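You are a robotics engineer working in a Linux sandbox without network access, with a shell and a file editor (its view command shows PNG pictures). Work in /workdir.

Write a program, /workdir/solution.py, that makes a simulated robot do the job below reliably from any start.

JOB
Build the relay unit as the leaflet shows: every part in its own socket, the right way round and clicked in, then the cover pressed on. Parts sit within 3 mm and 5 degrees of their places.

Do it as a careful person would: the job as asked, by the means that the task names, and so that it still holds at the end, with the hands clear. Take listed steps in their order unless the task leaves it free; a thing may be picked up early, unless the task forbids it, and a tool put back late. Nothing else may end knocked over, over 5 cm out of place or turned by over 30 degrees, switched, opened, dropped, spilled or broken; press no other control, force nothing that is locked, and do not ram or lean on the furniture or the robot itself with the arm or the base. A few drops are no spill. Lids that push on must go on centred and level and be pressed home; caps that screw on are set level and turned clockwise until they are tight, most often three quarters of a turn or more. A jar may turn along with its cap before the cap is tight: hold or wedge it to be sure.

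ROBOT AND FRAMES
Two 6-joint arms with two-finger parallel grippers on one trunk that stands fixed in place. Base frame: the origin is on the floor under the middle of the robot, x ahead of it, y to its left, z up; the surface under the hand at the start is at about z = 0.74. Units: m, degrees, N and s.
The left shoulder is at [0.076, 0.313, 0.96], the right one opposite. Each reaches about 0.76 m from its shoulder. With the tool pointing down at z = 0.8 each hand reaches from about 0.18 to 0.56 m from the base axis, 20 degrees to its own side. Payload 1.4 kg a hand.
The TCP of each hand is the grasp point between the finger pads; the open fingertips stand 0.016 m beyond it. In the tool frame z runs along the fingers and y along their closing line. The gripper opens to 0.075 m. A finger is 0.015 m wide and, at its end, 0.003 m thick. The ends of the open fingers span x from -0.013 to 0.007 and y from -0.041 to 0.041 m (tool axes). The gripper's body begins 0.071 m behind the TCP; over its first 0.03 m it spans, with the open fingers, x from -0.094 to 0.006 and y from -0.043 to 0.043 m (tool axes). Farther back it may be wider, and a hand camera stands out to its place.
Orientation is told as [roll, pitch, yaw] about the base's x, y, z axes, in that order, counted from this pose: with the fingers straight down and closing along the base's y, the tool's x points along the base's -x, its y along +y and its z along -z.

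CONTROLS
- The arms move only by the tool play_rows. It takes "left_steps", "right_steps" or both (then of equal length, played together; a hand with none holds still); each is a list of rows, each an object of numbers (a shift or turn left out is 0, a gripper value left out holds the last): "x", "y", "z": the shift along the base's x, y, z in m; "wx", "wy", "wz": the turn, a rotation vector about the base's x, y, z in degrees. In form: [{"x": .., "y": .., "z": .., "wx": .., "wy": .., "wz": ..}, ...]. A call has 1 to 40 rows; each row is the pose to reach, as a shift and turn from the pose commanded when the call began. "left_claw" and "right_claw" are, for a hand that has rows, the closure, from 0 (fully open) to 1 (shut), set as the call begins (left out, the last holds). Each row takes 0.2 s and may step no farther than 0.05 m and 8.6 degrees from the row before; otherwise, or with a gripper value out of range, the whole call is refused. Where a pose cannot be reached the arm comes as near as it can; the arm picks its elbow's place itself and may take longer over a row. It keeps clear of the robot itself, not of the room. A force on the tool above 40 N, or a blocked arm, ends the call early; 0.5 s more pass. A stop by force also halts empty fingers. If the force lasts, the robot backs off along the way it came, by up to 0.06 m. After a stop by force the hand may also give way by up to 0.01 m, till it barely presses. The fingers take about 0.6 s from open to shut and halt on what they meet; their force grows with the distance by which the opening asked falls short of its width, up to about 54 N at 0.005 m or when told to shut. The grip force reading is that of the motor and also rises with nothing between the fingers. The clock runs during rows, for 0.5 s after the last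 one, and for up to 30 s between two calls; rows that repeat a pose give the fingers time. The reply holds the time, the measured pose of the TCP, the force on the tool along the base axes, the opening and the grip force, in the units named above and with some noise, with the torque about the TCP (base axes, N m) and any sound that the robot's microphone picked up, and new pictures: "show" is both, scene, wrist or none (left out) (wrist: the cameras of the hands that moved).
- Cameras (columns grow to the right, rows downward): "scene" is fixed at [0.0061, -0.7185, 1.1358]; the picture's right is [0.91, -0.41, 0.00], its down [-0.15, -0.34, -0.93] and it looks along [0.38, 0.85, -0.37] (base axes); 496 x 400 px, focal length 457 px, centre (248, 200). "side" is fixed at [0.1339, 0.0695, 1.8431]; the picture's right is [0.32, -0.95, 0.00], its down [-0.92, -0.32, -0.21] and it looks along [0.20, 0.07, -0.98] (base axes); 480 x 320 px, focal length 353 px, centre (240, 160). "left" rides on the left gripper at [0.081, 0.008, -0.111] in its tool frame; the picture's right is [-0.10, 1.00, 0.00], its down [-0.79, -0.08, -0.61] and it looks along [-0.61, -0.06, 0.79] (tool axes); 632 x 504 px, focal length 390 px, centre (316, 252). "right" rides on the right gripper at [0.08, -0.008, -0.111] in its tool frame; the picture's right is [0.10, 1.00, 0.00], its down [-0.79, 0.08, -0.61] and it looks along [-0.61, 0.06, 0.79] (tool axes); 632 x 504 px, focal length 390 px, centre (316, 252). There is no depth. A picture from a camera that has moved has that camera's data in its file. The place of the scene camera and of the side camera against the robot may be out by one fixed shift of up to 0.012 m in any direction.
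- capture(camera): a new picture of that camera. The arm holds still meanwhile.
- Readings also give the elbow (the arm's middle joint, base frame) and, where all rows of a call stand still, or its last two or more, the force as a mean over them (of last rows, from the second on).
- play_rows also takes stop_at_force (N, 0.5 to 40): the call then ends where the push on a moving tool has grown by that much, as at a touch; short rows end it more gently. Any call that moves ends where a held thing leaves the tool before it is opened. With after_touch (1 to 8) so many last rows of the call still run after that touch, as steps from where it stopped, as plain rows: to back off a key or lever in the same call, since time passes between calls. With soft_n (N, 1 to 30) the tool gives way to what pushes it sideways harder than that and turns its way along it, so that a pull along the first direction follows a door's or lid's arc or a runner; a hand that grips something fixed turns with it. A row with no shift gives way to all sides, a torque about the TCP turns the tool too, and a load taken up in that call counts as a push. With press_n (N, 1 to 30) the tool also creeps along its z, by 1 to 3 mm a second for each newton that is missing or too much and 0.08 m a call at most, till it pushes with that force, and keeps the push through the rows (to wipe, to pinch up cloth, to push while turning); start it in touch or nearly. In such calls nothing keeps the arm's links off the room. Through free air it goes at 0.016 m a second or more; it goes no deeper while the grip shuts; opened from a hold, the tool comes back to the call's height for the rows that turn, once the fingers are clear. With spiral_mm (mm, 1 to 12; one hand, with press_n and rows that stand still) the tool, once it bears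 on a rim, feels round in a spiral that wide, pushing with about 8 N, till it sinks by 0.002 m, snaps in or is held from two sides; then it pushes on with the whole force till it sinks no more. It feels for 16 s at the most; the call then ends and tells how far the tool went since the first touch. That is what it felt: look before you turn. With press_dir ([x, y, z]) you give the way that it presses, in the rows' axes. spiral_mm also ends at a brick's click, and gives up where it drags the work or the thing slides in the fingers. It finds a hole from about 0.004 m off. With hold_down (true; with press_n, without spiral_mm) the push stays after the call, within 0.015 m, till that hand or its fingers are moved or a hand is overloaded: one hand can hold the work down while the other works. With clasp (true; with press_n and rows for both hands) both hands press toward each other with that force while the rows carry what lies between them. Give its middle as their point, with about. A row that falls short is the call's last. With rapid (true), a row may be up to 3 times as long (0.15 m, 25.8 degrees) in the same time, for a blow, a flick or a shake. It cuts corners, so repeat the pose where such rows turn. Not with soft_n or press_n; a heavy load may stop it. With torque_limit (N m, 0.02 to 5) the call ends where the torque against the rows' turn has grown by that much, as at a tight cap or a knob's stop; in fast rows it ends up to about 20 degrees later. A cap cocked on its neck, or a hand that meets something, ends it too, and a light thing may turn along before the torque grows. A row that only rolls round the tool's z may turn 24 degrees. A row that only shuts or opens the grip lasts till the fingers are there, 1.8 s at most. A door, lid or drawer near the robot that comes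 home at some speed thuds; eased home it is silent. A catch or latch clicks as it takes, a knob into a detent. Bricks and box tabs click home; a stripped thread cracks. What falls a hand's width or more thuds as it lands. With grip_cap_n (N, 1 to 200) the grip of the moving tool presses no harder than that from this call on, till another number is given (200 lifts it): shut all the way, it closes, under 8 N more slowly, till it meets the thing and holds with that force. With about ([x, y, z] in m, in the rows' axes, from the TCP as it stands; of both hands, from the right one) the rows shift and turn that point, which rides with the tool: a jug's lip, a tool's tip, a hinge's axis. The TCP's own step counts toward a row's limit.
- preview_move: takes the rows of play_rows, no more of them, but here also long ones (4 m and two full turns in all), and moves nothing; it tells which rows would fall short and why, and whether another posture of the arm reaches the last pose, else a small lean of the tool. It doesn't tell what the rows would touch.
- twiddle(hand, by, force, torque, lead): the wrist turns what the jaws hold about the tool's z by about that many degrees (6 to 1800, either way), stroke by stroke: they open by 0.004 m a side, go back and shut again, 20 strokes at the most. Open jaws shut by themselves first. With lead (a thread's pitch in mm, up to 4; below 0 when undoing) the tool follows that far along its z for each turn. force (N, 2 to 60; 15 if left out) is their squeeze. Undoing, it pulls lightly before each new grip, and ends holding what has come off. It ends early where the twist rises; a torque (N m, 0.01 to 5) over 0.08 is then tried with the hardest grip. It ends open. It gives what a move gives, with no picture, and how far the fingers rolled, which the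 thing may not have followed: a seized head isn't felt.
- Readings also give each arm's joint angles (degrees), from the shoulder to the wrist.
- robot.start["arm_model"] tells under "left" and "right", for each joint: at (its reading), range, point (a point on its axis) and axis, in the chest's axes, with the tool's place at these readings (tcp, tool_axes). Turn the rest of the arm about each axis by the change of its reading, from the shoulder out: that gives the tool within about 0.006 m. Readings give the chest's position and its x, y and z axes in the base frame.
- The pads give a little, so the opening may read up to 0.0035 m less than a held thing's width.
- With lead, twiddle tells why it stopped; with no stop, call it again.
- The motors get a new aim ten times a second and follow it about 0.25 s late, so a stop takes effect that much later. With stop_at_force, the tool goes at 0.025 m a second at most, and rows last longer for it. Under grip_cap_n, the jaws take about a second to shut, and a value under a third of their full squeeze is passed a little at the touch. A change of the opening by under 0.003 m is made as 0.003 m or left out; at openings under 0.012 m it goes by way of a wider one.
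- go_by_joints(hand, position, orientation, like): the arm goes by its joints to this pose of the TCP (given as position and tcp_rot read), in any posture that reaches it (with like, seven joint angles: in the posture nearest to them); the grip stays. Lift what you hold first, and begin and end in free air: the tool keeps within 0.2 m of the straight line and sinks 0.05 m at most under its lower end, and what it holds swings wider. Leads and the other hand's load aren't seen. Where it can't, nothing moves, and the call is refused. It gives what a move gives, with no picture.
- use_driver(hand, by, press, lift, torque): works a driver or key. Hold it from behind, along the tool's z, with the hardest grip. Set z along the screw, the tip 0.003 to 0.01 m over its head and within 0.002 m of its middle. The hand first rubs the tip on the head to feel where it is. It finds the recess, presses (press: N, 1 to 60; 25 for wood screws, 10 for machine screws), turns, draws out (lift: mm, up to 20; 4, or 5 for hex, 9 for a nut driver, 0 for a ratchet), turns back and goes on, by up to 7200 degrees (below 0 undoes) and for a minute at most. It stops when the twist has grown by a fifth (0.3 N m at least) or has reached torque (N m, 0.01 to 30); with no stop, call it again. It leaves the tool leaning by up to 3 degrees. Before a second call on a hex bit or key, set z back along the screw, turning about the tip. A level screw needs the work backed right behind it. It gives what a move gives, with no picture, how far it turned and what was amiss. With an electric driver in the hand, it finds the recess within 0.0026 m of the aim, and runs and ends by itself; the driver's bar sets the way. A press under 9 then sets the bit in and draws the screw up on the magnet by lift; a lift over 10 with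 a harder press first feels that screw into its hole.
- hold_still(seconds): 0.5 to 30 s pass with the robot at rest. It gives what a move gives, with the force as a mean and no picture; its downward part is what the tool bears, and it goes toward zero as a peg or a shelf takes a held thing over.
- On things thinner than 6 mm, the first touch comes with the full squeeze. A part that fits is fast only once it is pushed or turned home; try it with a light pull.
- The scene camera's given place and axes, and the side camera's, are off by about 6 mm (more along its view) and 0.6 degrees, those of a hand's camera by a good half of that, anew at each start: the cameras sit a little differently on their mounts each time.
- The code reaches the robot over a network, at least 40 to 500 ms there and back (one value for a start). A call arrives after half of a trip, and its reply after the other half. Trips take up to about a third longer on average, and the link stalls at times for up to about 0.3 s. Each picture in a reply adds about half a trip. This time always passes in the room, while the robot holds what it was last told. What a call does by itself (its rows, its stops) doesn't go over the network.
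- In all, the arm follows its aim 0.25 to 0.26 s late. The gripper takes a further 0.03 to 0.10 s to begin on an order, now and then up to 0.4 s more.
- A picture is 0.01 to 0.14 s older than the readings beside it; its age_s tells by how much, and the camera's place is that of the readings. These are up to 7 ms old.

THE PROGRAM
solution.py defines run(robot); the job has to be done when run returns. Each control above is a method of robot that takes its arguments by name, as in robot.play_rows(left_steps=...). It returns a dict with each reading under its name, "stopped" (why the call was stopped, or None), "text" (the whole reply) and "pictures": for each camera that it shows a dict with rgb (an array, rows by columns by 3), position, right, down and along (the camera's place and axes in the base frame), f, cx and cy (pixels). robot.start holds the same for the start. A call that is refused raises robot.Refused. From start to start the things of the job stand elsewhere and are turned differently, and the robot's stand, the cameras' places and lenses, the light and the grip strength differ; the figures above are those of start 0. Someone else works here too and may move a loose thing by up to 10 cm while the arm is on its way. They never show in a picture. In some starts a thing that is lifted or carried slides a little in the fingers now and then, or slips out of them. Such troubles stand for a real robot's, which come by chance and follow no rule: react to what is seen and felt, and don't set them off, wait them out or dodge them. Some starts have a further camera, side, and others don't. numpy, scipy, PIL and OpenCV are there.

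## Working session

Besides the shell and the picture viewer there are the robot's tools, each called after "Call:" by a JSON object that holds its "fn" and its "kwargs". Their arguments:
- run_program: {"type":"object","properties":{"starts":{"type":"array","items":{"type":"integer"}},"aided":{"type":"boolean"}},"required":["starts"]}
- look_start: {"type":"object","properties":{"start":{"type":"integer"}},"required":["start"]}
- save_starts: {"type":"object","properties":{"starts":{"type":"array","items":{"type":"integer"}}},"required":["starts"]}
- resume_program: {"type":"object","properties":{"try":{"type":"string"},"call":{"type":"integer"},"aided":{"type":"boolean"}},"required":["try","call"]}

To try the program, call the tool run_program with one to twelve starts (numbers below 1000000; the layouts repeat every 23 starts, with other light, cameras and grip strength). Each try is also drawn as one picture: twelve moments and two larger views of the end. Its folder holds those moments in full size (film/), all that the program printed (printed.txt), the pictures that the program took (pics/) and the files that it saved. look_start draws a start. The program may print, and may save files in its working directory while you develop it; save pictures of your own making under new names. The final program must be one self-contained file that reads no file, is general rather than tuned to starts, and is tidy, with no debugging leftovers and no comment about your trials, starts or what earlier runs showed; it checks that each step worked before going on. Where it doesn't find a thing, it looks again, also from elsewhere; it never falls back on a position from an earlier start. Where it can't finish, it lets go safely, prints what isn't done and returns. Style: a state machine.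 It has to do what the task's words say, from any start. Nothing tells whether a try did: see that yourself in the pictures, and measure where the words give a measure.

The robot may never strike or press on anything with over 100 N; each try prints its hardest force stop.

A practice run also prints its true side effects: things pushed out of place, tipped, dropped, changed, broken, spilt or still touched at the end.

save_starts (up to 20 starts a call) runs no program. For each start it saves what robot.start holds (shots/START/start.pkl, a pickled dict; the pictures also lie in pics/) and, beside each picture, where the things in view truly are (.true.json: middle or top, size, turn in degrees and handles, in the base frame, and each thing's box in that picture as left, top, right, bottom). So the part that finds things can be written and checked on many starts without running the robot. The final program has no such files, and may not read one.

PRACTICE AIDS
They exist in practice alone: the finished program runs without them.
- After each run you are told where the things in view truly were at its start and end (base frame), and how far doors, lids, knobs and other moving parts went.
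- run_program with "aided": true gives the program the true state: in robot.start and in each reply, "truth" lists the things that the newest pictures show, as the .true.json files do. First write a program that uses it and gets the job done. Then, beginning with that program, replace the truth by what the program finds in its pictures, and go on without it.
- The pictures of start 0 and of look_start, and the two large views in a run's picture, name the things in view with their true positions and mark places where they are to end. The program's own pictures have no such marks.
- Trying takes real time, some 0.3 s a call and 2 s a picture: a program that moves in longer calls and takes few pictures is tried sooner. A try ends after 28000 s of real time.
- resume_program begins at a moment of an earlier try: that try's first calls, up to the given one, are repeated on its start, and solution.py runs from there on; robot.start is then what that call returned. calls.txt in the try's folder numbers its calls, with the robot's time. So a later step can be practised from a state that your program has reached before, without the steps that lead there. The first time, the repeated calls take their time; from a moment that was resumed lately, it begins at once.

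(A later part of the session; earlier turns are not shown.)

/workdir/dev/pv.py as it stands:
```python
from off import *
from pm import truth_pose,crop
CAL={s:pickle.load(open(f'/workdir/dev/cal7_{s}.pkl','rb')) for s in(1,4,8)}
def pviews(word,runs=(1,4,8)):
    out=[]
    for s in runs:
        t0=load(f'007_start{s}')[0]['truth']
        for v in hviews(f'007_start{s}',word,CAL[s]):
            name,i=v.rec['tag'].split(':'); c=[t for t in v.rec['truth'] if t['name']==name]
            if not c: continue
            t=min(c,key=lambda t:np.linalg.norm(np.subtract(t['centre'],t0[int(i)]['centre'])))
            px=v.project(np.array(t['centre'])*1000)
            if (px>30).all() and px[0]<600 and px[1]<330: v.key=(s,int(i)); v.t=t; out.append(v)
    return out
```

```bash
cd /workdir && cat src/f_bench.py src/g_parts.py
```

```text
from e_arm import *

# ----------------------------------------------------------------------------- finding the large things

MAT = np.array([160.0, 185.0, 205.0])


def mosaic(views, height=TABLE + 8, cell=3.0):
    """The bench as a camera far above it would see it, pieced together from views."""
    size = (round(1440 / cell), round(720 / cell))
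    above = shift(500, 50, height + 10000) @ spin(2, -90) @ spin(0, 180)
    camera = {"rgb": np.zeros(size[::-1] + (3,), np.uint8), "f": 10000 / cell, "cx": size[0] / 2, "cy": size[1] / 2}
    points = View(camera, above).ground(np.stack(np.meshgrid(*map(np.arange, size)), -1), height)
    total, weights = np.tile(MAT * 1e-4, size[::-1] + (1,)), np.full(size[::-1], 1e-4)
    for view in views:
        local = carry(inverse(view.pose), points)
        x, y = np.moveaxis(view.flatten(local), -1, 0)
        distance = np.linalg.norm(local, axis=2)
        weight = ((view.pose[2, 3] - height) / distance) ** 6 * (local[..., 2] > 50)
        weight *= cv2.remap(view.free(), x.astype(np.float32), y.astype(np.float32), cv2.INTER_NEAREST)
        colours = sample(view.smooth, x, y)
        bluish = (weight > 0.02) & (colours[..., 2] > 1.08 * colours[..., 0]) & (colours[..., 1] > 100)
        if bluish.sum() > 200:
            total += colours * (MAT / np.median(colours[bluish], 0) * weight[..., None])
            weights += weight
    camera["rgb"] = np.clip(total / weights[..., None], 0, 255).astype(np.uint8)
    plan = View(camera, above)
    plan.covered = weights > 0.002
    return plan


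def greenness(rgb):
    return np.clip(rgb[..., 1] - np.maximum(rgb[..., 0], rgb[..., 2]), 0, 25)


def search_mosaic(plan, shape, near, radius, headings, tone=np.asarray):
    """The level pose, within radius of near, at which a shape looks most like the mosaic, and how much it does."""
    best = (-1.0, shift(*near))
    for angle in headings:
        pose = shift(near[0], near[1], near[2]) @ spin(2, angle)
        sketch = Sketch(plan, shape, pose, 1, False)
        if sketch.window is None:
            continue
        template = tone(sketch.drawn[..., :3] + (1 - sketch.drawn[..., 3:] / 255) * MAT.astype(np.float32))
        left, top, right, bottom = sketch.window
        play = round(radius / 10000 * plan.focal)
        padded = cv2.copyMakeBorder(tone(plan.smooth), *[play] * 4, cv2.BORDER_REPLICATE)
        scores = cv2.matchTemplate(padded[top:bottom + 2 * play, left:right + 2 * play], template, cv2.TM_CCOEFF_NORMED)
        _, score, _, spot = cv2.minMaxLoc(scores)
        if score > best[0]:
            pose[:3, 3] = plan.ground(plan.project(pose[:3, 3]) + spot - play, near[2])
            best = (score, pose)
    return best[::-1]


def share_seen(view, shape, pose):
    """Share of a shape's corners that lie in the free part of a picture."""
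    x, y = view.project(carry(pose, shape.points)).astype(int).T
    inside = (x >= 0) & (x < view.size[0]) & (y >= 0) & (y < view.size[1])
    return view.free()[y[inside], x[inside]].sum() / len(x)


def fit_widely(shape, pose, view, mm, degrees, good, tries=12):
    """Fit from several starts round a pose, until one is good."""
    best, chance = None, np.random.default_rng(0)
    for number in range(tries):
        step = chance.normal(size=6) * np.r_[mm, mm, mm / 2, degrees, degrees, degrees] * STEP_UNITS * (number > 0)
        start = best.pose if number % 3 == 2 else pose
        fit = fit_pose(shape, nudge(start, step), [view], (24, 12, 6, 3, 2), pose, stiffness(4 * mm, 4 * degrees), blind=2)
        if best is None or fit.quality > best.quality:
            best = fit
        if best.quality > good:
            break
    return best


def largest_patch(mask, opening=3):
    """Columns and rows of the largest connected part of a mask."""
    mask = cv2.morphologyEx(mask.astype(np.uint8), cv2.MORPH_OPEN, np.ones((opening, opening)))
    count, labels, stats, _ = cv2.connectedComponentsWithStats(mask)
    if count < 2:
        return np.zeros((0, 2))
    return np.argwhere(labels == 1 + stats[1:, cv2.CC_STAT_AREA].argmax())[:, ::-1]


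def find_leaflet(plan, nest):
    """Pose of the middle of the leaflet's foot, with y pointing away from the robot, or None."""
    red, _, blue = np.moveaxis(plan.smooth, -1, 0)
    x, y = np.moveaxis(plan.ground(np.stack(np.meshgrid(*map(np.arange, plan.size)), -1), TABLE)[..., :2], -1, 0)
    ahead = (x > nest[0, 3] + 110) & (x < nest[0, 3] + 290) & (np.abs(y - nest[1, 3]) < 380)
    columns, rows = largest_patch(ahead & (red > 170) & (blue - red < 22)).astype(int).T
    if len(set(columns)) < 80:
        return None
    edge = np.array([(x[row, column], y[row, column]) for column in set(columns) for row in [rows[columns == column].max()]])
    lines = [(np.sum(np.abs((edge - point) @ (math.cos(a), math.sin(a))) < 4), a, *point)
             for a in np.radians(np.arange(-20, 21)) for point in edge[::5]]
    _, angle, *point = max(lines)
    pose = shift(*point, TABLE) @ spin(2, math.degrees(angle) - 90)
    along, off, _ = carry(inverse(pose), np.c_[edge, edge[:, 0]]).T
    foot = along[np.abs(off) < 6]
    return pose @ shift((foot.min() + foot.max()) / 2, np.median(off[np.abs(off) < 6]))


def strip_pairs(views, others, count=4):
    """Poses of the cover at which the views show two thin dark lines where its grip strips would be."""
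    cell = 2.0
    plan = mosaic(views, TABLE + 40, cell)
    lines = cv2.morphologyEx(np.log(plan.smooth.mean(2) + 20), cv2.MORPH_BLACKHAT, np.ones((7, 7)))
    things = [(shape, inverse(plan.pose) @ pose) for shape, pose in others]
    taken = cv2.dilate((plan.draw(things, (0, 0, *plan.size), 1) >= 0).astype(np.uint8), np.ones((9, 9)))
    lines = np.minimum(lines, 0.2) * (taken == 0) * plan.covered
    lines, found = np.pad(lines.astype(np.float32), 40), []
    for angle in range(0, 180, 3):
        pose = shift(500, 50, TABLE) @ spin(2, angle)
        sums = []
        for y in (-22.6, 22.6):
            ends = plan.project(carry(pose, [(-50, y, 40), (50, y, 40)])) - plan.project(carry(pose, (0, 0, 40)))
            sums.append(np.mean([lines[40 + row:row - 40, 40 + column:column - 40]
                                 for column, row in np.round(np.linspace(*ends, 17)).astype(int)], 0))
        _, score, _, spot = cv2.minMaxLoc(cv2.blur(np.minimum(*sums), (2, 2)))
        found.append((score, shift(*plan.ground(spot, TABLE + 40)[:2], TABLE) @ spin(2, angle)))
    poses = []
    for _, pose in sorted(found, key=lambda pair: -pair[0]):
        if len(poses) < count and all(apart(pose, other)[0] > 20 for other in poses):
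            poses.append(pose)
    return poses


def strips_shown(view, pose):
    """How well a view shows the cover's strips: best whole, near and from the side."""
    x, y, z = carry(inverse(pose), view.pose[:3, 3]) - (0, 0, 40)
    return share_seen(view, COVER.shape, pose) ** 4 * min(abs(y) - 20, z) / (x * x + y * y + z * z)
from f_bench import *

# ----------------------------------------------------------------------------- recognising the small parts

RESTING = [np.eye(4), spin(0, 180), spin(0, 90), spin(1, 90), spin(0, -90), spin(1, -90)]
# For paints without a colour: least and most brightness, play in tint (fixed and by brightness), weight.
NEUTRAL = {"black": (0, 78, 14, 0.0, 0.6), "white": (115, 300, 4, 0.11, 0.5), "metal": (50, 300, 4, 0.2, 0.3),
           "fin": (70, 300, 4, 0.16, 0.4), "shade": (0, 170, 6, 0.16, 0.4)}


def soft(x):
    return 0.5 + 0.5 * np.tanh(x / 2)


def grey_and_tint(rgb):
    """Brightness and the two components of colour."""
    red, green, blue = np.moveaxis(np.asarray(rgb, np.float32), -1, 0)
    return (red + green + blue) / 3, (2 * red - green - blue) * 0.408, (green - blue) * 0.707


def likeness(rgb, paint):
    """How much colours look like a paint in some light, from 0 to 1."""
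    grey, u, v = grey_and_tint(rgb)
    if paint in NEUTRAL:
        low, high, play, share, _ = NEUTRAL[paint]
        tint = (u * u + v * v) / (play + share * grey) ** 2
        return soft((grey - low + 20) / 10) * soft((high - grey) / 10) * np.exp(-0.5 * tint)
    level, a, b = grey_and_tint(PAINT[paint])
    size = math.hypot(a, b)
    along, across = (u * a + v * b) / size, (v * a - u * b) / size
    if paint == "orange":
        across = across - np.clip(across, 0, 0.55 * soft((grey - 150) / 8) * np.abs(along))
    return np.exp(-0.5 * (across / (4 + 0.17 * np.abs(along))) ** 2) * soft((along - 8 - 0.3 * grey * size / level) / 4)


def expected_paints(view, things, window):
    """Number in PAINT of the paint that known things show at each pixel: -1 for none, -2 behind a blocker."""
    back, names = inverse(view.pose), list(PAINT)
    table = [names.index(paint) for shape, _ in things for paint in shape.paints]
    table += [-2] * sum(len(shape.paints) for shape, _ in view.blockers) + [-1]
    return np.array(table)[view.draw([(shape, back @ pose) for shape, pose in things] + view.blockers, window, 1)]


def widen(mask, by):
    return cv2.dilate(mask.astype(np.uint8), np.ones((2 * by + 1, 2 * by + 1), np.uint8)) > 0


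class Evidence:
    """For each pixel round a spot of a view: how much more it looks like a paint than like the known things there."""

    def __init__(self, view, middle, radius, things):
        distance = np.linalg.norm(middle - view.pose[:3, 3])
        self.view = view = view.shrunk(max(1, round(view.focal * radius / distance / 30)))
        self.area = (view.focal / max(carry(inverse(view.pose), middle)[2], 30.0)) ** 2
        self.spot, reach = view.project(middle), 1.7 * radius * math.sqrt(self.area) + 3
        low, high = np.clip([self.spot - reach, self.spot + reach], 0, view.size).astype(int)
        self.window, self.maps = (*low, *high), {}
        self.valid = (high - low > reach).all()
        if not self.valid:
            return
        self.rgb = view.smooth[low[1]:high[1], low[0]:high[0]] / view.gain.astype(np.float32)
        paints = expected_paints(view, things, self.window)
        self.free = ~widen(paints == -2, 1)
        rows, columns = np.indices(paints.shape)
        outside = np.hypot(columns + low[0] - self.spot[0], rows + low[1] - self.spot[1]) > 0.62 * reach
        self.usual = np.zeros(paints.shape, np.float32)
        self.shown = (self.free & ~outside).sum() / (math.pi * (0.62 * reach) ** 2)
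        self.odd = ((paints == -1) & outside & (self.rgb[..., 2] < 1.1 * self.rgb[..., 0])).sum() / outside.sum()
        for paint in np.unique(paints[self.free]):
            own = (paints == paint) & self.free
            samples, near = self.rgb[own & outside], widen(own, 2)
            if len(samples) < 5:
                samples = np.array([MAT if paint < 0 else list(PAINT.values())[paint]], np.float32)
            self.usual[near] = np.maximum(self.usual[near], self.alike(self.rgb[near], samples[::len(samples) // 24 + 1] + 1))

    @staticmethod
    def alike(colours, samples):
        """How well colours pass for the samples, in the same light or in a shadow."""
        dots, powers = colours @ samples.T, (samples ** 2).sum(1)
        scale = np.clip(dots / powers, 0.6, 1.08)
        gaps = (colours ** 2).sum(1, keepdims=True) - 2 * scale * dots + scale ** 2 * powers
        return np.minimum(1, 3 * (np.exp(-0.5 * gaps / 6 ** 2) * np.minimum(scale, 1) ** 3).mean(1))

    def of(self, paint):
        if paint not in self.maps:
            weight = NEUTRAL[paint][-1] if paint in NEUTRAL else 0.6
            self.maps[paint] = (np.log((weight * likeness(self.rgb, paint) + 0.03) / (self.usual + 0.03)) - 0.4) * self.free
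        return self.maps[paint]

    def layers(self, shape, pose, fine):
        """The shape's paints, and for each the share of every pixel that it covers."""
        paints = list(dict.fromkeys(shape.paints))
        faces = self.view.draw([(shape, inverse(self.view.pose) @ pose)], self.window, fine)
        table = np.eye(len(paints) + 1, len(paints), dtype=np.float32)[[paints.index(p) for p in shape.paints] + [-1]]
        return paints, cv2.resize(table[faces], self.free.shape[::-1], interpolation=cv2.INTER_AREA)

    def score(self, shape, pose):
        """Evidence for a shape at a pose, in square mm."""
        paints, layers = self.layers(shape, pose, 2)
        return sum((self.of(paint) * layers[..., i]).sum() for i, paint in enumerate(paints)) / self.area

    def slide(self, shape, pose):
        """The best score over level shifts of a shape, and the pose that has it."""
        paints, layers = self.layers(shape, pose, 1)
        left, top, width, height = cv2.boundingRect((layers.sum(2) > 0).astype(np.uint8))
        if width == 0:
            return -1e9, pose
        field = np.dstack([self.of(paint) for paint in paints]).astype(np.float32)
        scores = cv2.matchTemplate(field, layers[top:top + height, left:left + width], cv2.TM_CCORR)
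        _, score, _, spot = cv2.minMaxLoc(scores)
        middle = carry(pose, shape.middle)
        moved = self.view.ground(self.view.project(middle) + spot - (left, top), middle[2])
        return score / self.area, shift(*moved - middle) @ pose


def distinct(tried, count, degrees):
    """The best few of some (score, pose) pairs that differ in their turn."""
    kept = []
    for score, pose in sorted(tried, key=lambda pair: -pair[0]):
        if len(kept) < count and all(apart(pose, other)[1] > degrees for _, other in kept):
            kept.append((score, pose))
    return kept


def lying_poses(kind, evidence, floor, closely):
    """The likeliest ways in which a part lies at the evidence's spot; closely, it may also lean on something."""
    shape = kind.shape

    def attempt(rot):
        middle = evidence.view.ground(evidence.spot, floor - ((shape.points - shape.middle) @ rot[2]).min())
        return evidence.slide(shape, frame(rot, middle - rot @ shape.middle))

    def climb(best, axes, degrees):
        steps = [spin(axis, sign * degrees)[:3, :3] for axis in axes for sign in (-1, 1)]
        return max([best] + [attempt(step @ best[1][:3, :3]) for step in steps], key=lambda pair: pair[0])

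    turns = [(spin(2, yaw) @ face)[:3, :3] for number, face in enumerate(RESTING[:6 if len(kind.twins) == 1 else 4])
             for yaw in range(0, 360 // (len(kind.twins) if number < 2 else 1), 20)]
    flat = [climb(pair, [2], 7) for pair in distinct(map(attempt, turns), 12 if closely else 3, 25)]
    if not closely:
        return [pose for _, pose in flat]
    leaning = [max([attempt(pose[:3, :3] @ spin(axis, angle)[:3, :3]) for axis in range(3) if abs(pose[2, axis]) < 0.5
                    for angle in (-35, -18, 18, 35)], key=lambda pair: pair[0]) for _, pose in flat]
    leaning = [climb(climb(pair, range(3), 9), range(3), 5) for pair in distinct(leaning, 4, 20)]
    return [pose for _, pose in distinct(flat, 6, 20) + distinct(leaning, 3, 20)]


def about_middle(kind, pose, mm, degrees):
    """Covariance of a pose whose middle and turn are known to these deviations along and about the base's axes."""
    level = step_map(shift(*-carry(pose, kind.shape.middle)) @ pose)
    return level @ np.linalg.inv(stiffness(mm, degrees)) @ level.T


class Guess:
    """One way of explaining a part: its kind, its pose with covariance, and its evidence from the views so far."""

    def __init__(self, kind, pose, doubt):
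        self.kind, self.pose, self.doubt = kind, pose, doubt
        self.score, self.latest, self.quality = 0.0, 0.0, 0.0

    def same(self, other):
        return self.kind is other.kind and any(apart(self.pose @ twin, other.pose)[1] < 15 for twin in self.kind.twins)

    def follow(self, view, evidence, error, slide):
        """Take in a view whose camera is known to error mm."""
        shape = self.kind.shape
        doubt = self.doubt + about_middle(self.kind, self.pose, error, 0.4 * error)
        starts = [self.pose, evidence.slide(shape, self.pose)[1]] if slide else [self.pose]
        starts = starts[:1] if apart(starts[0], starts[-1])[0] < 1.5 else starts
        fits = [fit_pose(shape, start, [view], (6, 3, 2), self.pose, np.linalg.inv(doubt)) for start in starts]
        scores = [evidence.score(shape, fit.pose) + EDGE_WORTH * self.kind.radius * (fit.quality - 0.7) for fit in fits]
        fit = fits[int(np.argmax(scores))]
        self.pose, self.quality, self.latest = fit.pose, fit.quality, max(scores)
        self.score += self.latest
        self.doubt = np.linalg.inv(np.linalg.inv(doubt) + fit.info / 4)
        return self


EDGE_WORTH = 60.0
```

```bash
cd /workdir && cat src/h_scene.py; cat dev/off.py; cat dev/dl.py
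```

```text
from g_parts import *

# ----------------------------------------------------------------------------- what is where


class Thing:
    def __init__(self, kind, pose):
        self.kind, self.pose = kind, pose
        self.seated = False

    @property
    def middle(self):
        return carry(self.pose, self.kind.shape.middle)

    def solids(self):
        return [solid.at(self.pose) for solid in self.kind.solids]


class Part(Thing):
    """A small part, with all the guesses that may still explain it."""

    def __init__(self, guesses):
        super().__init__(None, None)
        self.settle(guesses)

    def settle(self, guesses):
        self.guesses = []
        for guess in sorted(guesses, key=lambda guess: -guess.score):
            if all(not guess.same(other) for other in self.guesses):
                self.guesses.append(guess)
        best = self.guesses[0]
        self.guesses = [guess for guess in self.guesses[:6] if guess.score > best.score - 900]
        self.kind, self.pose = best.kind, best.pose
        self.lead = min([best.score - guess.score for guess in self.guesses[1:]], default=900)
        self.plausible = best.quality > 0.6 and best.latest > 0


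def balance(view):
    """Set a view's colour gain from the mat in it; tell whether it showed enough of the mat."""
    colours = view.smooth[::4, ::4][view.free()[::4, ::4] > 0]
    red, green, blue = colours.T
    colours = colours[(blue > 1.08 * red) & (blue < 1.7 * red) & (green > 100)]
    if len(colours) > 1500:
        gain = np.median(colours, 0) / MAT
        view.gain = gain / math.sqrt(gain.mean())
    return len(colours) > 1500


class Scene:
    """The fixtures on the bench and the loose things, as far as they are known."""

    TRAYS = ((LEFT_TRAY, 70, 283), (RIGHT_TRAY, 65, -278))

    def __init__(self):
        self.calibration = Calibration()
        self.fixtures, self.things, self.mat = {}, [], None

    def everything(self, but=()):
        return [thing for thing in [*self.fixtures.values(), *self.things] if thing not in but]

    def shapes(self, but=()):
        return [(thing.kind.shape, thing.pose) for thing in self.everything(but)]

    def solids(self, but=()):
        return [solid for thing in self.everything(but) for solid in thing.solids()]

    def floor(self, point):
        """Height of what a part would lie on at a point."""
        heights = np.arange(TABLE + 60, TABLE, -0.5)
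        line = np.c_[np.tile(point[:2], (len(heights), 1)), heights]
        solids = self.solids([thing for thing in self.things if thing.kind.small])
        inside = np.min([solid.distance(line) for solid in solids], 0) <= 0
        return heights[inside][0] if inside.any() else TABLE

    def place_views(self, views):
        for view in views:
            view.tool = self.calibration.true_pose(view.hand, view.joints)
            view.pose = view.tool @ inverse(view.mount)

    def recalibrate(self, views):
        self.calibration.solve()
        self.place_views(views)
        for name, pose in self.calibration.marks.items():
            self.fixtures[name].pose = pose

    def sight(self, view, name, mm, tries):
        """Find a fixture in a view, if enough of it is there, and note it for the calibration."""
        fixture = self.fixtures[name]
        shape, pose = fixture.kind.shape, fixture.pose
        if self.calibration.has_seen(name, view) or share_seen(view, shape, pose) < 0.55:
            return
        fit = fit_widely(shape, pose, view, mm, mm / 4, 0.8, tries)
        if fit.quality > (0.77 if fixture.kind is NEST else 0.7) and fit.count > 100:
            self.calibration.sight(name, view, fit)

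    def add_fixture(self, kind, pose):
        self.calibration.add_mark(kind.name, pose)
        self.fixtures[kind.name] = Thing(kind, self.calibration.marks[kind.name])

    def find_nest(self, views, hand):
        """Find the nest in one hand's views and get a first calibration of that arm from it."""
        own, known = [view for view in views if view.hand == hand], self.fixtures.get("nest")
        near, radius = (known.pose[:3, 3], 70) if known else ((480, 40, TABLE), 200)
        hints = [(*search_mosaic(mosaic([view]), NEST.shape, near, radius, range(-106, -73, 4)), view) for view in own]
        for pose, _, view in sorted(hints, key=lambda hint: -hint[1])[:8]:
            fit = fit_widely(NEST.shape, pose, view, 8, 2, 0.8, 8)
            if fit.quality > 0.77 and share_seen(view, NEST.shape, fit.pose) > 0.5:
                if not known:
                    self.add_fixture(NEST, fit.pose)
                self.calibration.sight("nest", view, fit)
                self.recalibrate(views)
                for other in own:
                    self.sight(other, "nest", 4, 3)
                    self.recalibrate(views)
                return True
        return False

    def find_fixtures(self, views):
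        """Find the trays, the board's rest, the leaflet and the mat's outline, and calibrate on them."""
        nest, plan = self.fixtures["nest"].pose, mosaic(views)
        for kind, x, y in self.TRAYS:
            pose, score = search_mosaic(plan, kind.shape, (nest[0, 3] + x, nest[1, 3] + y, TABLE), 80, range(-120, -59, 3))
            if score > 0.45:
                self.add_fixture(kind, pose)
        for view in views:
            for name in self.calibration.marks:
                self.sight(view, name, 3, 2)
            self.recalibrate(views)
        self.find_rest(views)
        plan = mosaic(views, TABLE)
        leaflet = find_leaflet(plan, nest)
        if leaflet is None:
            leaflet = shift(nest[0, 3] + 185, nest[1, 3], TABLE) @ spin(2, -90)
        self.fixtures["leaflet"] = Thing(LEAFLET, leaflet)
        grey, u, v = grey_and_tint(plan.smooth)
        level, a, b = grey_and_tint(MAT)
        matte = (np.hypot(u / grey - a / level, v / grey - b / level) < 0.07) & (grey > 0.7 * level) & plan.covered
        self.mat = cv2.convexHull(plan.ground(largest_patch(matte, 5), TABLE)[:, :2].astype(np.float32))

    def find_rest(self, views):
        near = carry(shift(*self.fixtures["nest"].pose[:2, 3]), (-129, 277, TABLE))
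        pose, score = search_mosaic(mosaic(views), REST.shape, near, 80, range(-120, -59, 3))
        if score > 0.35:
            self.fixtures["rest"] = Thing(REST, pose)

    def replace(self, kind, pose):
        """Note where the only thing of a kind now is (None: unknown)."""
        self.things = [thing for thing in self.things if thing.kind is not kind]
        if pose is not None:
            self.things.append(Thing(kind, pose))
            return self.things[-1]

    def find_board(self, views):
        plan = mosaic(views, TABLE + 16)
        patch = largest_patch(cv2.blur(greenness(plan.smooth), (11, 11)) > 6, 15)
        if len(patch) > 500:
            near = plan.ground(patch.mean(0), TABLE + 16)
            pose, _ = search_mosaic(plan, BOARD.shape, near, 50, range(0, 360, 5), greenness)
            for view in sorted(views, key=lambda view: -share_seen(view, BOARD.shape, pose))[:4]:
                for way in (pose, pose @ spin(2, 180)):
                    fit = fit_widely(BOARD.shape, way, view, 6, 4, 0.8, 5)
                    if fit.quality > 0.75:
                        return self.replace(BOARD, fit.pose)
        return self.replace(BOARD, None)

    def find_cover(self, views):
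        """Look for two thin dark lines side by side."""
        others = self.shapes([thing for thing in self.things if thing.kind is COVER])
        best = Fit(None, None, 0.72, [])
        for pose in strip_pairs(views, others):
            for view in sorted(views, key=lambda view: -strips_shown(view, pose))[:2]:
                fit = fit_pose(COVER.shape, pose, [view], (10, 5, 3, 2), pose, stiffness((8, 4, 1.5), (0.5, 0.5, 4)), blind=2)
                if fit.quality > best.quality and fit.count > 40:
                    best = fit
            if best.quality > 0.8:
                break
        return self.replace(COVER, best.pose)

    def on_mat(self, point):
        """How far inside the mat's outline a point lies."""
        return cv2.pointPolygonTest(self.mat, (float(point[0]), float(point[1])), True)

    def blobs(self, view, but=()):
        """Patches of a part's colour that no known thing explains, as (area, colour, point on the bench)."""
        small = view.shrunk(2)
        paints = expected_paints(small, self.shapes(but), (0, 0, *small.size))
        rgb, names = small.smooth / small.gain, list(PAINT)
        hidden = widen((paints == -2) | (paints == names.index("paper")), 3)
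        masks = {}
        for colour in ("orange", "blue", "red", "yellow", "green"):
            similar = np.nonzero(likeness(list(PAINT.values()), colour) > 0.02)[0]
            masks[colour] = (likeness(rgb, colour) > 0.55) & ~widen(np.isin(paints, similar), 3) & ~hidden
        grey = cv2.cvtColor(view.smooth, cv2.COLOR_RGB2GRAY)
        ripple = cv2.resize(np.abs(grey - cv2.GaussianBlur(grey, (0, 0), 1.5)), paints.shape[::-1], interpolation=cv2.INTER_AREA)
        hidden |= widen(np.isin(paints, [names.index("frame"), names.index("finger")]), 2)
        plain = ~widen(np.any(list(masks.values()), 0) | hidden, 2) & ~widen(cv2.Laplacian(paints.astype(np.float32), -1) != 0, 1)
        masks["fin"] = cv2.blur(((ripple > 3) & plain & (likeness(rgb, "metal") > 0.3)).astype(np.float32), (7, 7)) > 0.5
        found = []
        for colour, mask in masks.items():
            _, _, stats, centres = cv2.connectedComponentsWithStats(cv2.morphologyEx(mask.astype(np.uint8), cv2.MORPH_CLOSE, None))
            for (*_, pixels), centre in zip(stats[1:], centres[1:]):
                point = small.ground(centre, TABLE + 10)
                distance = np.linalg.norm(point - view.pose[:3, 3])
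                area = pixels * (carry(inverse(view.pose), point)[2] / small.focal) ** 2
                if 35 < area < 2500 and pixels > 8 and distance < 650 and self.on_mat(point) > (5 if colour == "fin" else -15):
                    found.append((area, colour, point))
        return found

    def evidence(self, view, middle, radius, but):
        return Evidence(view, middle, radius, self.shapes(but))

    def identify(self, view, colour, point, closely):
        """The guesses that explain a patch of colour, the best first."""
        kinds = [kind for kind in SMALL_KINDS if kind.colour == colour or (kind.colour, colour) == ("orange", "yellow")]
        pixel = view.project(point)
        floor = self.floor(view.ground(pixel, self.floor(point) + 8))
        evidence = self.evidence(view, view.ground(pixel, floor + 8), max(kind.radius for kind in kinds), ())
        if not evidence.valid or evidence.shown < 0.9 or (colour == "fin" and evidence.odd > 0.15):
            return []
        guesses = []
        for kind in kinds:
            for pose in lying_poses(kind, evidence, floor, closely):
                guess = Guess(kind, pose, about_middle(kind, pose, (8, 8, 3), (8, 8, 15)))
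                guesses.append(guess.follow(view, evidence, 0.1, False))
        return guesses

    def find_parts(self, view, centre, radius, closely):
        """Add the parts that a view shows round a point and that aren't known yet."""
        tried = []
        while True:
            blobs = [(area, colour, point) for area, colour, point in self.blobs(view)
                     if np.linalg.norm((point - centre)[:2]) < radius
                     and all(colour != old or np.linalg.norm(point - place) > 10 for old, place in tried)]
            if not blobs:
                return
            _, colour, point = max(blobs, key=lambda blob: blob[0] * (0.05 if blob[1] == "fin" else 1))
            tried.append((colour, point))
            guesses = self.identify(view, colour, point, closely)
            if guesses:
                part = Part(guesses)
                if part.plausible and all(np.linalg.norm(part.middle - other.middle) > 9 for other in self.things):
                    self.things.append(part)

    def review(self, part, view):
        """Weigh a part's guesses by one more view; tell whether the view shows it."""
        evidence = self.evidence(view, part.middle, part.kind.radius, [part])
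        if not evidence.valid:
            return False
        part.settle([guess.follow(view, evidence, 1.5, True) for guess in part.guesses])
        return part.plausible
"""offline helpers for the real modules"""
import sys; sys.path.insert(0,'/workdir/src'); sys.path.insert(0,'/workdir/dev')
from h_scene import *
from mfit import load,overlay,sheet,label,bundle2,campose,toolpose,start_of
import pickle,time
SC=1/STEP_UNITS
def mount_of(r,h):
    pri=inverse(campose(r['pictures'][h]))@toolpose(r,h); v=View(r['pictures'][h],np.eye(4)); v.blockers=[(PALM,pri)]
    return max((fit_pose(fingers_shape(75),pri@shift(dx,dy),[v],(14,7,3,2),pri,stiffness(3,.3),blind=0) for dx in(-3,0,3) for dy in(-3,0,3)),key=lambda f:f.quality).pose
def hviews(run,key='',cal=None):
    L=load(run); out=[]; M={h:mount_of(L[0],h) for h in SIDE}; cal=cal or Calibration()
    for k,r in enumerate(L):
        if key in r['tag']:
            for h,p in r.get('pictures',{}).items():
                if h not in SIDE: continue
                v=View(p,None); m=v.mount=M[h]; v.blockers=[(fingers_shape(round(r[h+'_opening']*2000)/2),m),(PALM,m)]
                v.hand=h; v.k=k; v.joints=joints_for(h,toolpose(r,h)); v.rec={a:b for a,b in r.items() if a!='pictures'}; repose(v,cal); out.append(v)
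    return out
def repose(v,cal): v.tool=cal.true_pose(v.hand,v.joints); v.pose=v.tool@inverse(v.mount)
KIND={k.name:k for k in [NEST,LEFT_TRAY,RIGHT_TRAY,REST,LEAFLET,BOARD,COVER]+SMALL_KINDS}
def scene_of(s):
    sc=Scene(); sc.calibration,f,t,sc.mat=pickle.load(open(f'/workdir/dev/sc_{s}.pkl','rb')); sc.fixtures={n:Thing(KIND[k],p) for n,(k,p) in f.items()}; sc.things=[Thing(KIND[k],p) for k,p in t]; return sc
"""dev library: kinematics + logged motion"""
import numpy as np, time, pickle, os
from scipy.spatial.transform import Rotation as Rot
np.set_printoptions(precision=4,suppress=True,linewidth=160)
D=np.diag([-1,1,-1.])
def rv(v): return Rot.from_rotvec(v).as_matrix()
def lg(R): return Rot.from_matrix(R).as_rotvec()
def Rx(a): return rv([np.radians(a),0,0])
def Ry(a): return rv([0,np.radians(a),0])
def Rz(a): return rv([0,0,np.radians(a)])
def T(R=None,p=None):
    M=np.eye(4)
    if R is not None: M[:3,:3]=R
    if p is not None: M[:3,3]=p
    return M
def inv(M): return T(M[:3,:3].T,-M[:3,:3].T@M[:3,3])
def pose(p,e): return T(Rot.from_euler('xyz',e,degrees=True).as_matrix()@D,p)
SG={'left':1,'right':-1}
def uq(h,j):
    s=SG[h]; return np.array([-s*j[0],j[1],j[3],j[4],s*(j[5]-90),-s*j[6]],float)
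def jq(h,q):
    s=SG[h]; return [float(v) for v in(-s*q[0],q[1],0,q[2],q[3],90+s*q[4],-s*q[5])]
def fk(h,q):
    M=T(Rz(q[0]),[.06,.3*SG[h],.96])@T(Ry(q[1]),[.02,0,0])@T(Ry(q[2]),[0,0,.264])@T(Ry(q[3]),[-.06,0,.245])@T(Rx(-q[4]),[0,0,.074])@T(Rz(q[5]))@T(None,[.044,0,.1663])
    return M
LO=np.array([-148,-88,2,-88,-88,-118.]); HI=np.array([148,118,175,88,88,118.])
def ik(h,M):
    R=M[:3,:3]; w=M[:3,3]-R@[.044,0,.1663]-[.06,.3*SG[h],.96]
    a=np.degrees(np.arctan2(w[1],w[0])); Q=Rz(a).T@R; z=Q[:,2]
    b=np.degrees(np.arcsin(z[1])); psi=np.degrees(np.arctan2(z[0],z[2]))%360
    if psi>315: psi-=360
    C=(Ry(psi)@Rx(-b)).T@Q; c=np.degrees(np.arctan2(C[1,0],C[0,0]))
    r=np.hypot(w[0],w[1])-.02-.074*np.sin(np.radians(psi)); zz=w[2]-.074*np.cos(np.radians(psi))
    l1,l2=.264,np.hypot(.06,.245); k=(r*r+zz*zz-l1*l1-l2*l2)/(2*l1*l2)
    if abs(k)>1: return None
    e=np.arccos(k); q2=np.degrees(np.arctan2(r,zz)-np.arctan2(l2*np.sin(e),l1+l2*np.cos(e))); q3=np.degrees(e+np.arctan2(.06,.245))
    q=np.array([a,q2,q3,psi-q2-q3,b,c])
    return q if (q>=LO).all() and (q<=HI).all() else None
def aim(az,tilt,roll=0): 
    "tool tilted outward by tilt toward azimuth az, rolled about its z"
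    return Rz(az)@Ry(180-tilt)@Rz(roll)
class Bot:
    def __init__(s,robot):
        s.r=robot; s.last=robot.start; s.log=[]; s.cmd={h:s.read(h) for h in SG}; s.keep('start',robot.start)
    def read(s,h): return pose(s.last[h+'_position'],s.last[h+'_tcp_rot'])
    def keep(s,tag,r):
        d={k:v for k,v in r.items() if k not in('arm_model',)}; d['tag']=tag; d['cmd']={h:s.cmd[h].copy() for h in SG}; s.log.append(d)
        if 'left_position' in r: s.last=r
        return r
    def rows(s,h,M,n=None,hold=0,v=.035,w=7):
        C=s.cmd[h]; d=M[:3,3]-C[:3,3]; o=np.degrees(lg(M[:3,:3]@C[:3,:3].T))
        n=n or int(max(np.linalg.norm(d)/v,np.linalg.norm(o)/w))+1
        return [dict(zip(('x','y','z','wx','wy','wz'),map(float,np.r_[d,o]*min(1,(i+1)/n)))) for i in range(n+hold)]
    def go(s,h,M,tag='',show='wrist',claw=None,n=None,hold=1,**kw):
        kw[h+'_steps']=s.rows(h,M,n,hold)
        if claw is not None: kw[h+'_claw']=claw
        r=s.r.play_rows(show=show,**kw); s.cmd[h]=M.copy(); s.keep(tag,r)
        if r['stopped']: print('STOPPED',tag,r['stopped'])
        return r
    def snap(s,c,tag=''): 
        r=s.r.capture(camera=c); d=dict(s.last); d['pictures']=r['pictures']; d['truth']=r.get('truth'); return s.keep(tag,d)
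    def err(s,h):
        A=s.read(h); C=s.cmd[h]; return np.r_[(A[:3,3]-C[:3,3])*1000,np.degrees(lg(A[:3,:3]@C[:3,:3].T))].round(1)
    def extra(s,r):
        return [l for l in r['text'].split('\n') if not any(l.startswith(k) for k in('clock','left_','right_','chest','left joints','right joints'))]
    def save(s): pickle.dump(s.log,open('log.pkl','wb'))
def _mount(p,r,a):
    a=np.array(a)/np.linalg.norm(a); r=np.array(r)-a*(a@r); r/=np.linalg.norm(r); return T(np.c_[r,np.cross(a,r),a],p)
MOUNT={'left':_mount([.0806,.0082,-.111],[-.0972,.9953,-.0004],[-.6092,-.0592,.7908]),'right':_mount([.0806,-.0077,-.110],[.0978,.9952,-.0004],[-.6091,.0602,.7908])}
HULL=np.array([[.007,.041,.016],[.007,-.041,.016],[-.013,.041,.016],[-.013,-.041,.016],[-.094,.05,-.071],[-.094,-.05,-.071],[.11,.02,-.11],[.11,-.02,-.11],[0,.06,-.07],[0,-.06,-.07]])
def view_pose(h,tgt,az,tilt,dist,row=130,col=316,floor=.795):
    R=aim(az,tilt); C=MOUNT[h]; ray=C[:3,:3]@[(col-316)/390,(row-252)/390,1]; ray/=np.linalg.norm(ray)
    for d in np.arange(dist,dist+.2,.005):
        M=T(R,np.array(tgt)-R@(C[:3,3]+ray*d))
        if (HULL@R.T+M[:3,3])[:,2].min()>floor: return M
def goq(b,h,M,tag='',claw=None,show='wrist',zmin=.84):
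    "joint-space move played as rows, lifted on the way"
    q0=ik(h,b.cmd[h]); q1=ik(h,M); 
    if q0 is None: q0=uq(h,b.last[h+'_joint angles'])
    for n in range(2,80):
        P=[fk(h,q0+(q1-q0)*i/n) for i in range(n+1)]
        far=np.linalg.norm(P[0][:3,3]-P[-1][:3,3])>.12
        if far:
            for i in range(1,n): P[i][2,3]=max(P[i][2,3],min(zmin,min(P[0][2,3]+.02*i,P[n][2,3]+.02*(n-i))))
        if all(np.linalg.norm(P[i][:3,3]-P[i+1][:3,3])<.045 and np.linalg.norm(lg(P[i][:3,:3]@P[i+1][:3,:3].T))<.14 for i in range(n)): break
    P=P[1:]+[P[-1]]
    while P:
        S,P=P[:30],P[30:]; C=b.cmd[h]
        rows=[dict(zip(('x','y','z','wx','wy','wz'),map(float,np.r_[A[:3,3]-C[:3,3],np.degrees(lg(A[:3,:3]@C[:3,:3].T))]))) for A in S]
        kw={h+'_steps':rows}
        if claw is not None: kw[h+'_claw']=claw
        r=b.r.play_rows(show='none' if P else show,**kw); b.cmd[h]=S[-1]; b.keep(tag,r)
        if r['stopped']: print('STOPPED',tag,r['stopped'])
    return r
def home(h): return T(aim(SG[h]*25,0),[.06+.24,SG[h]*.41,.95])
```

```bash
cd /workdir; cat dev/t19.py dev/t21.py dev/t24.py
```

```text
from off import *
import json,glob
def truth(s):
    T={}
    for f in glob.glob(f'/workdir/shots/{s}/pics/*.true.json'):
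        d=json.load(open(f))
        for t in (d if isinstance(d,list) else d['things']): T[t['name'],tuple(t['centre'])]=t
    return list(T.values())
def compare(th,T):
    c=[t for t in T if th.kind.name in t['name']]
    if not c: return f'{th.kind.name}: none true',None
    t=min(c,key=lambda t:np.linalg.norm(np.array(t['centre'])*1000-th.middle)); e=th.middle-np.array(t['centre'])*1000
    return f"{th.kind.name[:8]} {e.round().astype(int)} t{slant(th.pose):.0f}/{t['tilt']}",(t,e)
if __name__=='__main__':
  for s in map(int,sys.argv[1:]):
    t0=time.time(); sc=Scene(); V=hviews(f'006_start{s}','',sc.calibration); T=truth(s)
    for v in V: balance(v)
    ok=sc.find_nest(V,"left") and sc.find_nest(V,"right")
    if not ok: print(s,'no nest'); continue
    sc.find_fixtures(V); t1=time.time(); b=sc.find_board(V); c=sc.find_cover(V); t2=time.time()
    print(s,'%.0f %.0fs'%(t1-t0,t2-t1),len(sc.calibration.sightings),[float((m[2,3]-TABLE).round(1)) for m in sc.calibration.marks.values()],[compare(x,T)[0]+' %.0f/%.0f'%(heading(x.pose),compare(x,T)[1][0]['yaw']) if x else None for x in(b,c)])
    pickle.dump((sc.calibration,{n:(t.kind.name,t.pose) for n,t in sc.fixtures.items()},[(t.kind.name,t.pose) for t in sc.things],sc.mat),open(f'sc_{s}.pkl','wb'))
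from t19 import *
def align(P,T):
    G=np.eye(4)
    for it in range(6):
        A=[];B=[]
        for p in P:
            m=carry(G,p.middle); c=[np.array(t['centre'])*1000 for t in T if p.kind.name in t['name']]
            if c:
                q=min(c,key=lambda q:np.linalg.norm(q-m))
                if np.linalg.norm(q-m)<(45 if it<2 else 12): A.append(m[:2]); B.append((q-m)[:2])
        A=np.array(A);B=np.array(B); J=np.zeros((len(A),2,3)); J[:,0,0]=J[:,1,1]=1; J[:,0,2]=-A[:,1]*.01745; J[:,1,2]=A[:,0]*.01745
        x=np.linalg.lstsq(J.reshape(-1,3),B.ravel(),rcond=None)[0]; G=shift(x[0],x[1])@spin(2,x[2])@G
    return G
if __name__=='__main__':
  for s in map(int,sys.argv[1:]):
    sc=scene_of(s); V=hviews(f'006_start{s}','',sc.calibration); T=truth(s); t0=time.time()
    for v in V: balance(v)
    for radius in(250,450):
        for v in sorted(V,key=lambda v:v.pose[2,3]): sc.find_parts(v,v.pose[:3,3],radius,False)
    P=[t for t in sc.things if t.kind.small]; G=align(P,T); out=[]; left=[t for t in T if 'board' not in t['name'] and 'cover' not in t['name']]
    for p in P:
        txt,r=compare(Thing(p.kind,G@p.pose),T)
        if r and np.linalg.norm(r[1])<12 and r[0] in left:
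            left.remove(r[0])
            if abs(slant(p.pose)-r[0]['tilt'])>20 or np.linalg.norm(r[1])>6: out.append(txt)
        else: out.append('FALSE %s %s %.0f q%.2f'%(p.kind.name,p.middle.round(),p.guesses[0].score,p.guesses[0].quality))
    print(s,'%.0fs'%(time.time()-t0),len(P),out,'MISSED',[(t['name'],t['centre'][:2]) for t in left])
from t19 import *
import pv
pv.CAL={s:scene_of(s).calibration for s in(1,4,8)}
word=sys.argv[1]; V=[v for v in pv.pviews(word) if 'board' not in v.t['name']]; ims=[]; G=[]
for key in dict.fromkeys(v.key for v in V):
    vs=[v for v in V if v.key==key]; [balance(v) for v in vs]; out=[]; t0=time.time()
    for i,v in enumerate(vs):
        sc=scene_of(key[0]); c=np.array(v.t['centre'])*1000; sc.find_parts(v,c,40,True); P=[p for p in sc.things if p.kind.small and p.kind.name in v.t['name']]
        if not P: out.append('-'+','.join(p.kind.name for p in sc.things if p.kind.small)); continue
        p=min(P,key=lambda p:np.linalg.norm(p.middle-c)); first=p.guesses[0].pose; lead=p.lead; w=vs[(i+1)%len(vs)]; ok=sc.review(p,w)
        out.append('t%.0f>%.0f z%.0f l%.0f>%.0f q%.2f%s'%(slant(first),slant(p.pose),math.degrees(math.atan2(p.pose[1,2],p.pose[0,2])),lead,p.lead,p.guesses[0].quality,'' if ok else '!'))
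        ims.append(label(cv2.resize(overlay(w,p.kind.shape,p.pose,3,0),(200,200),interpolation=cv2.INTER_AREA),key)); G.append((key,w.k,p.pose,p.guesses[0].quality))
    print(key,v.t['tilt'],'%.1fs'%((time.time()-t0)/len(vs)),' | '.join(out))
sheet(ims,6); pickle.dump(G,open('g.pkl','wb'))
```

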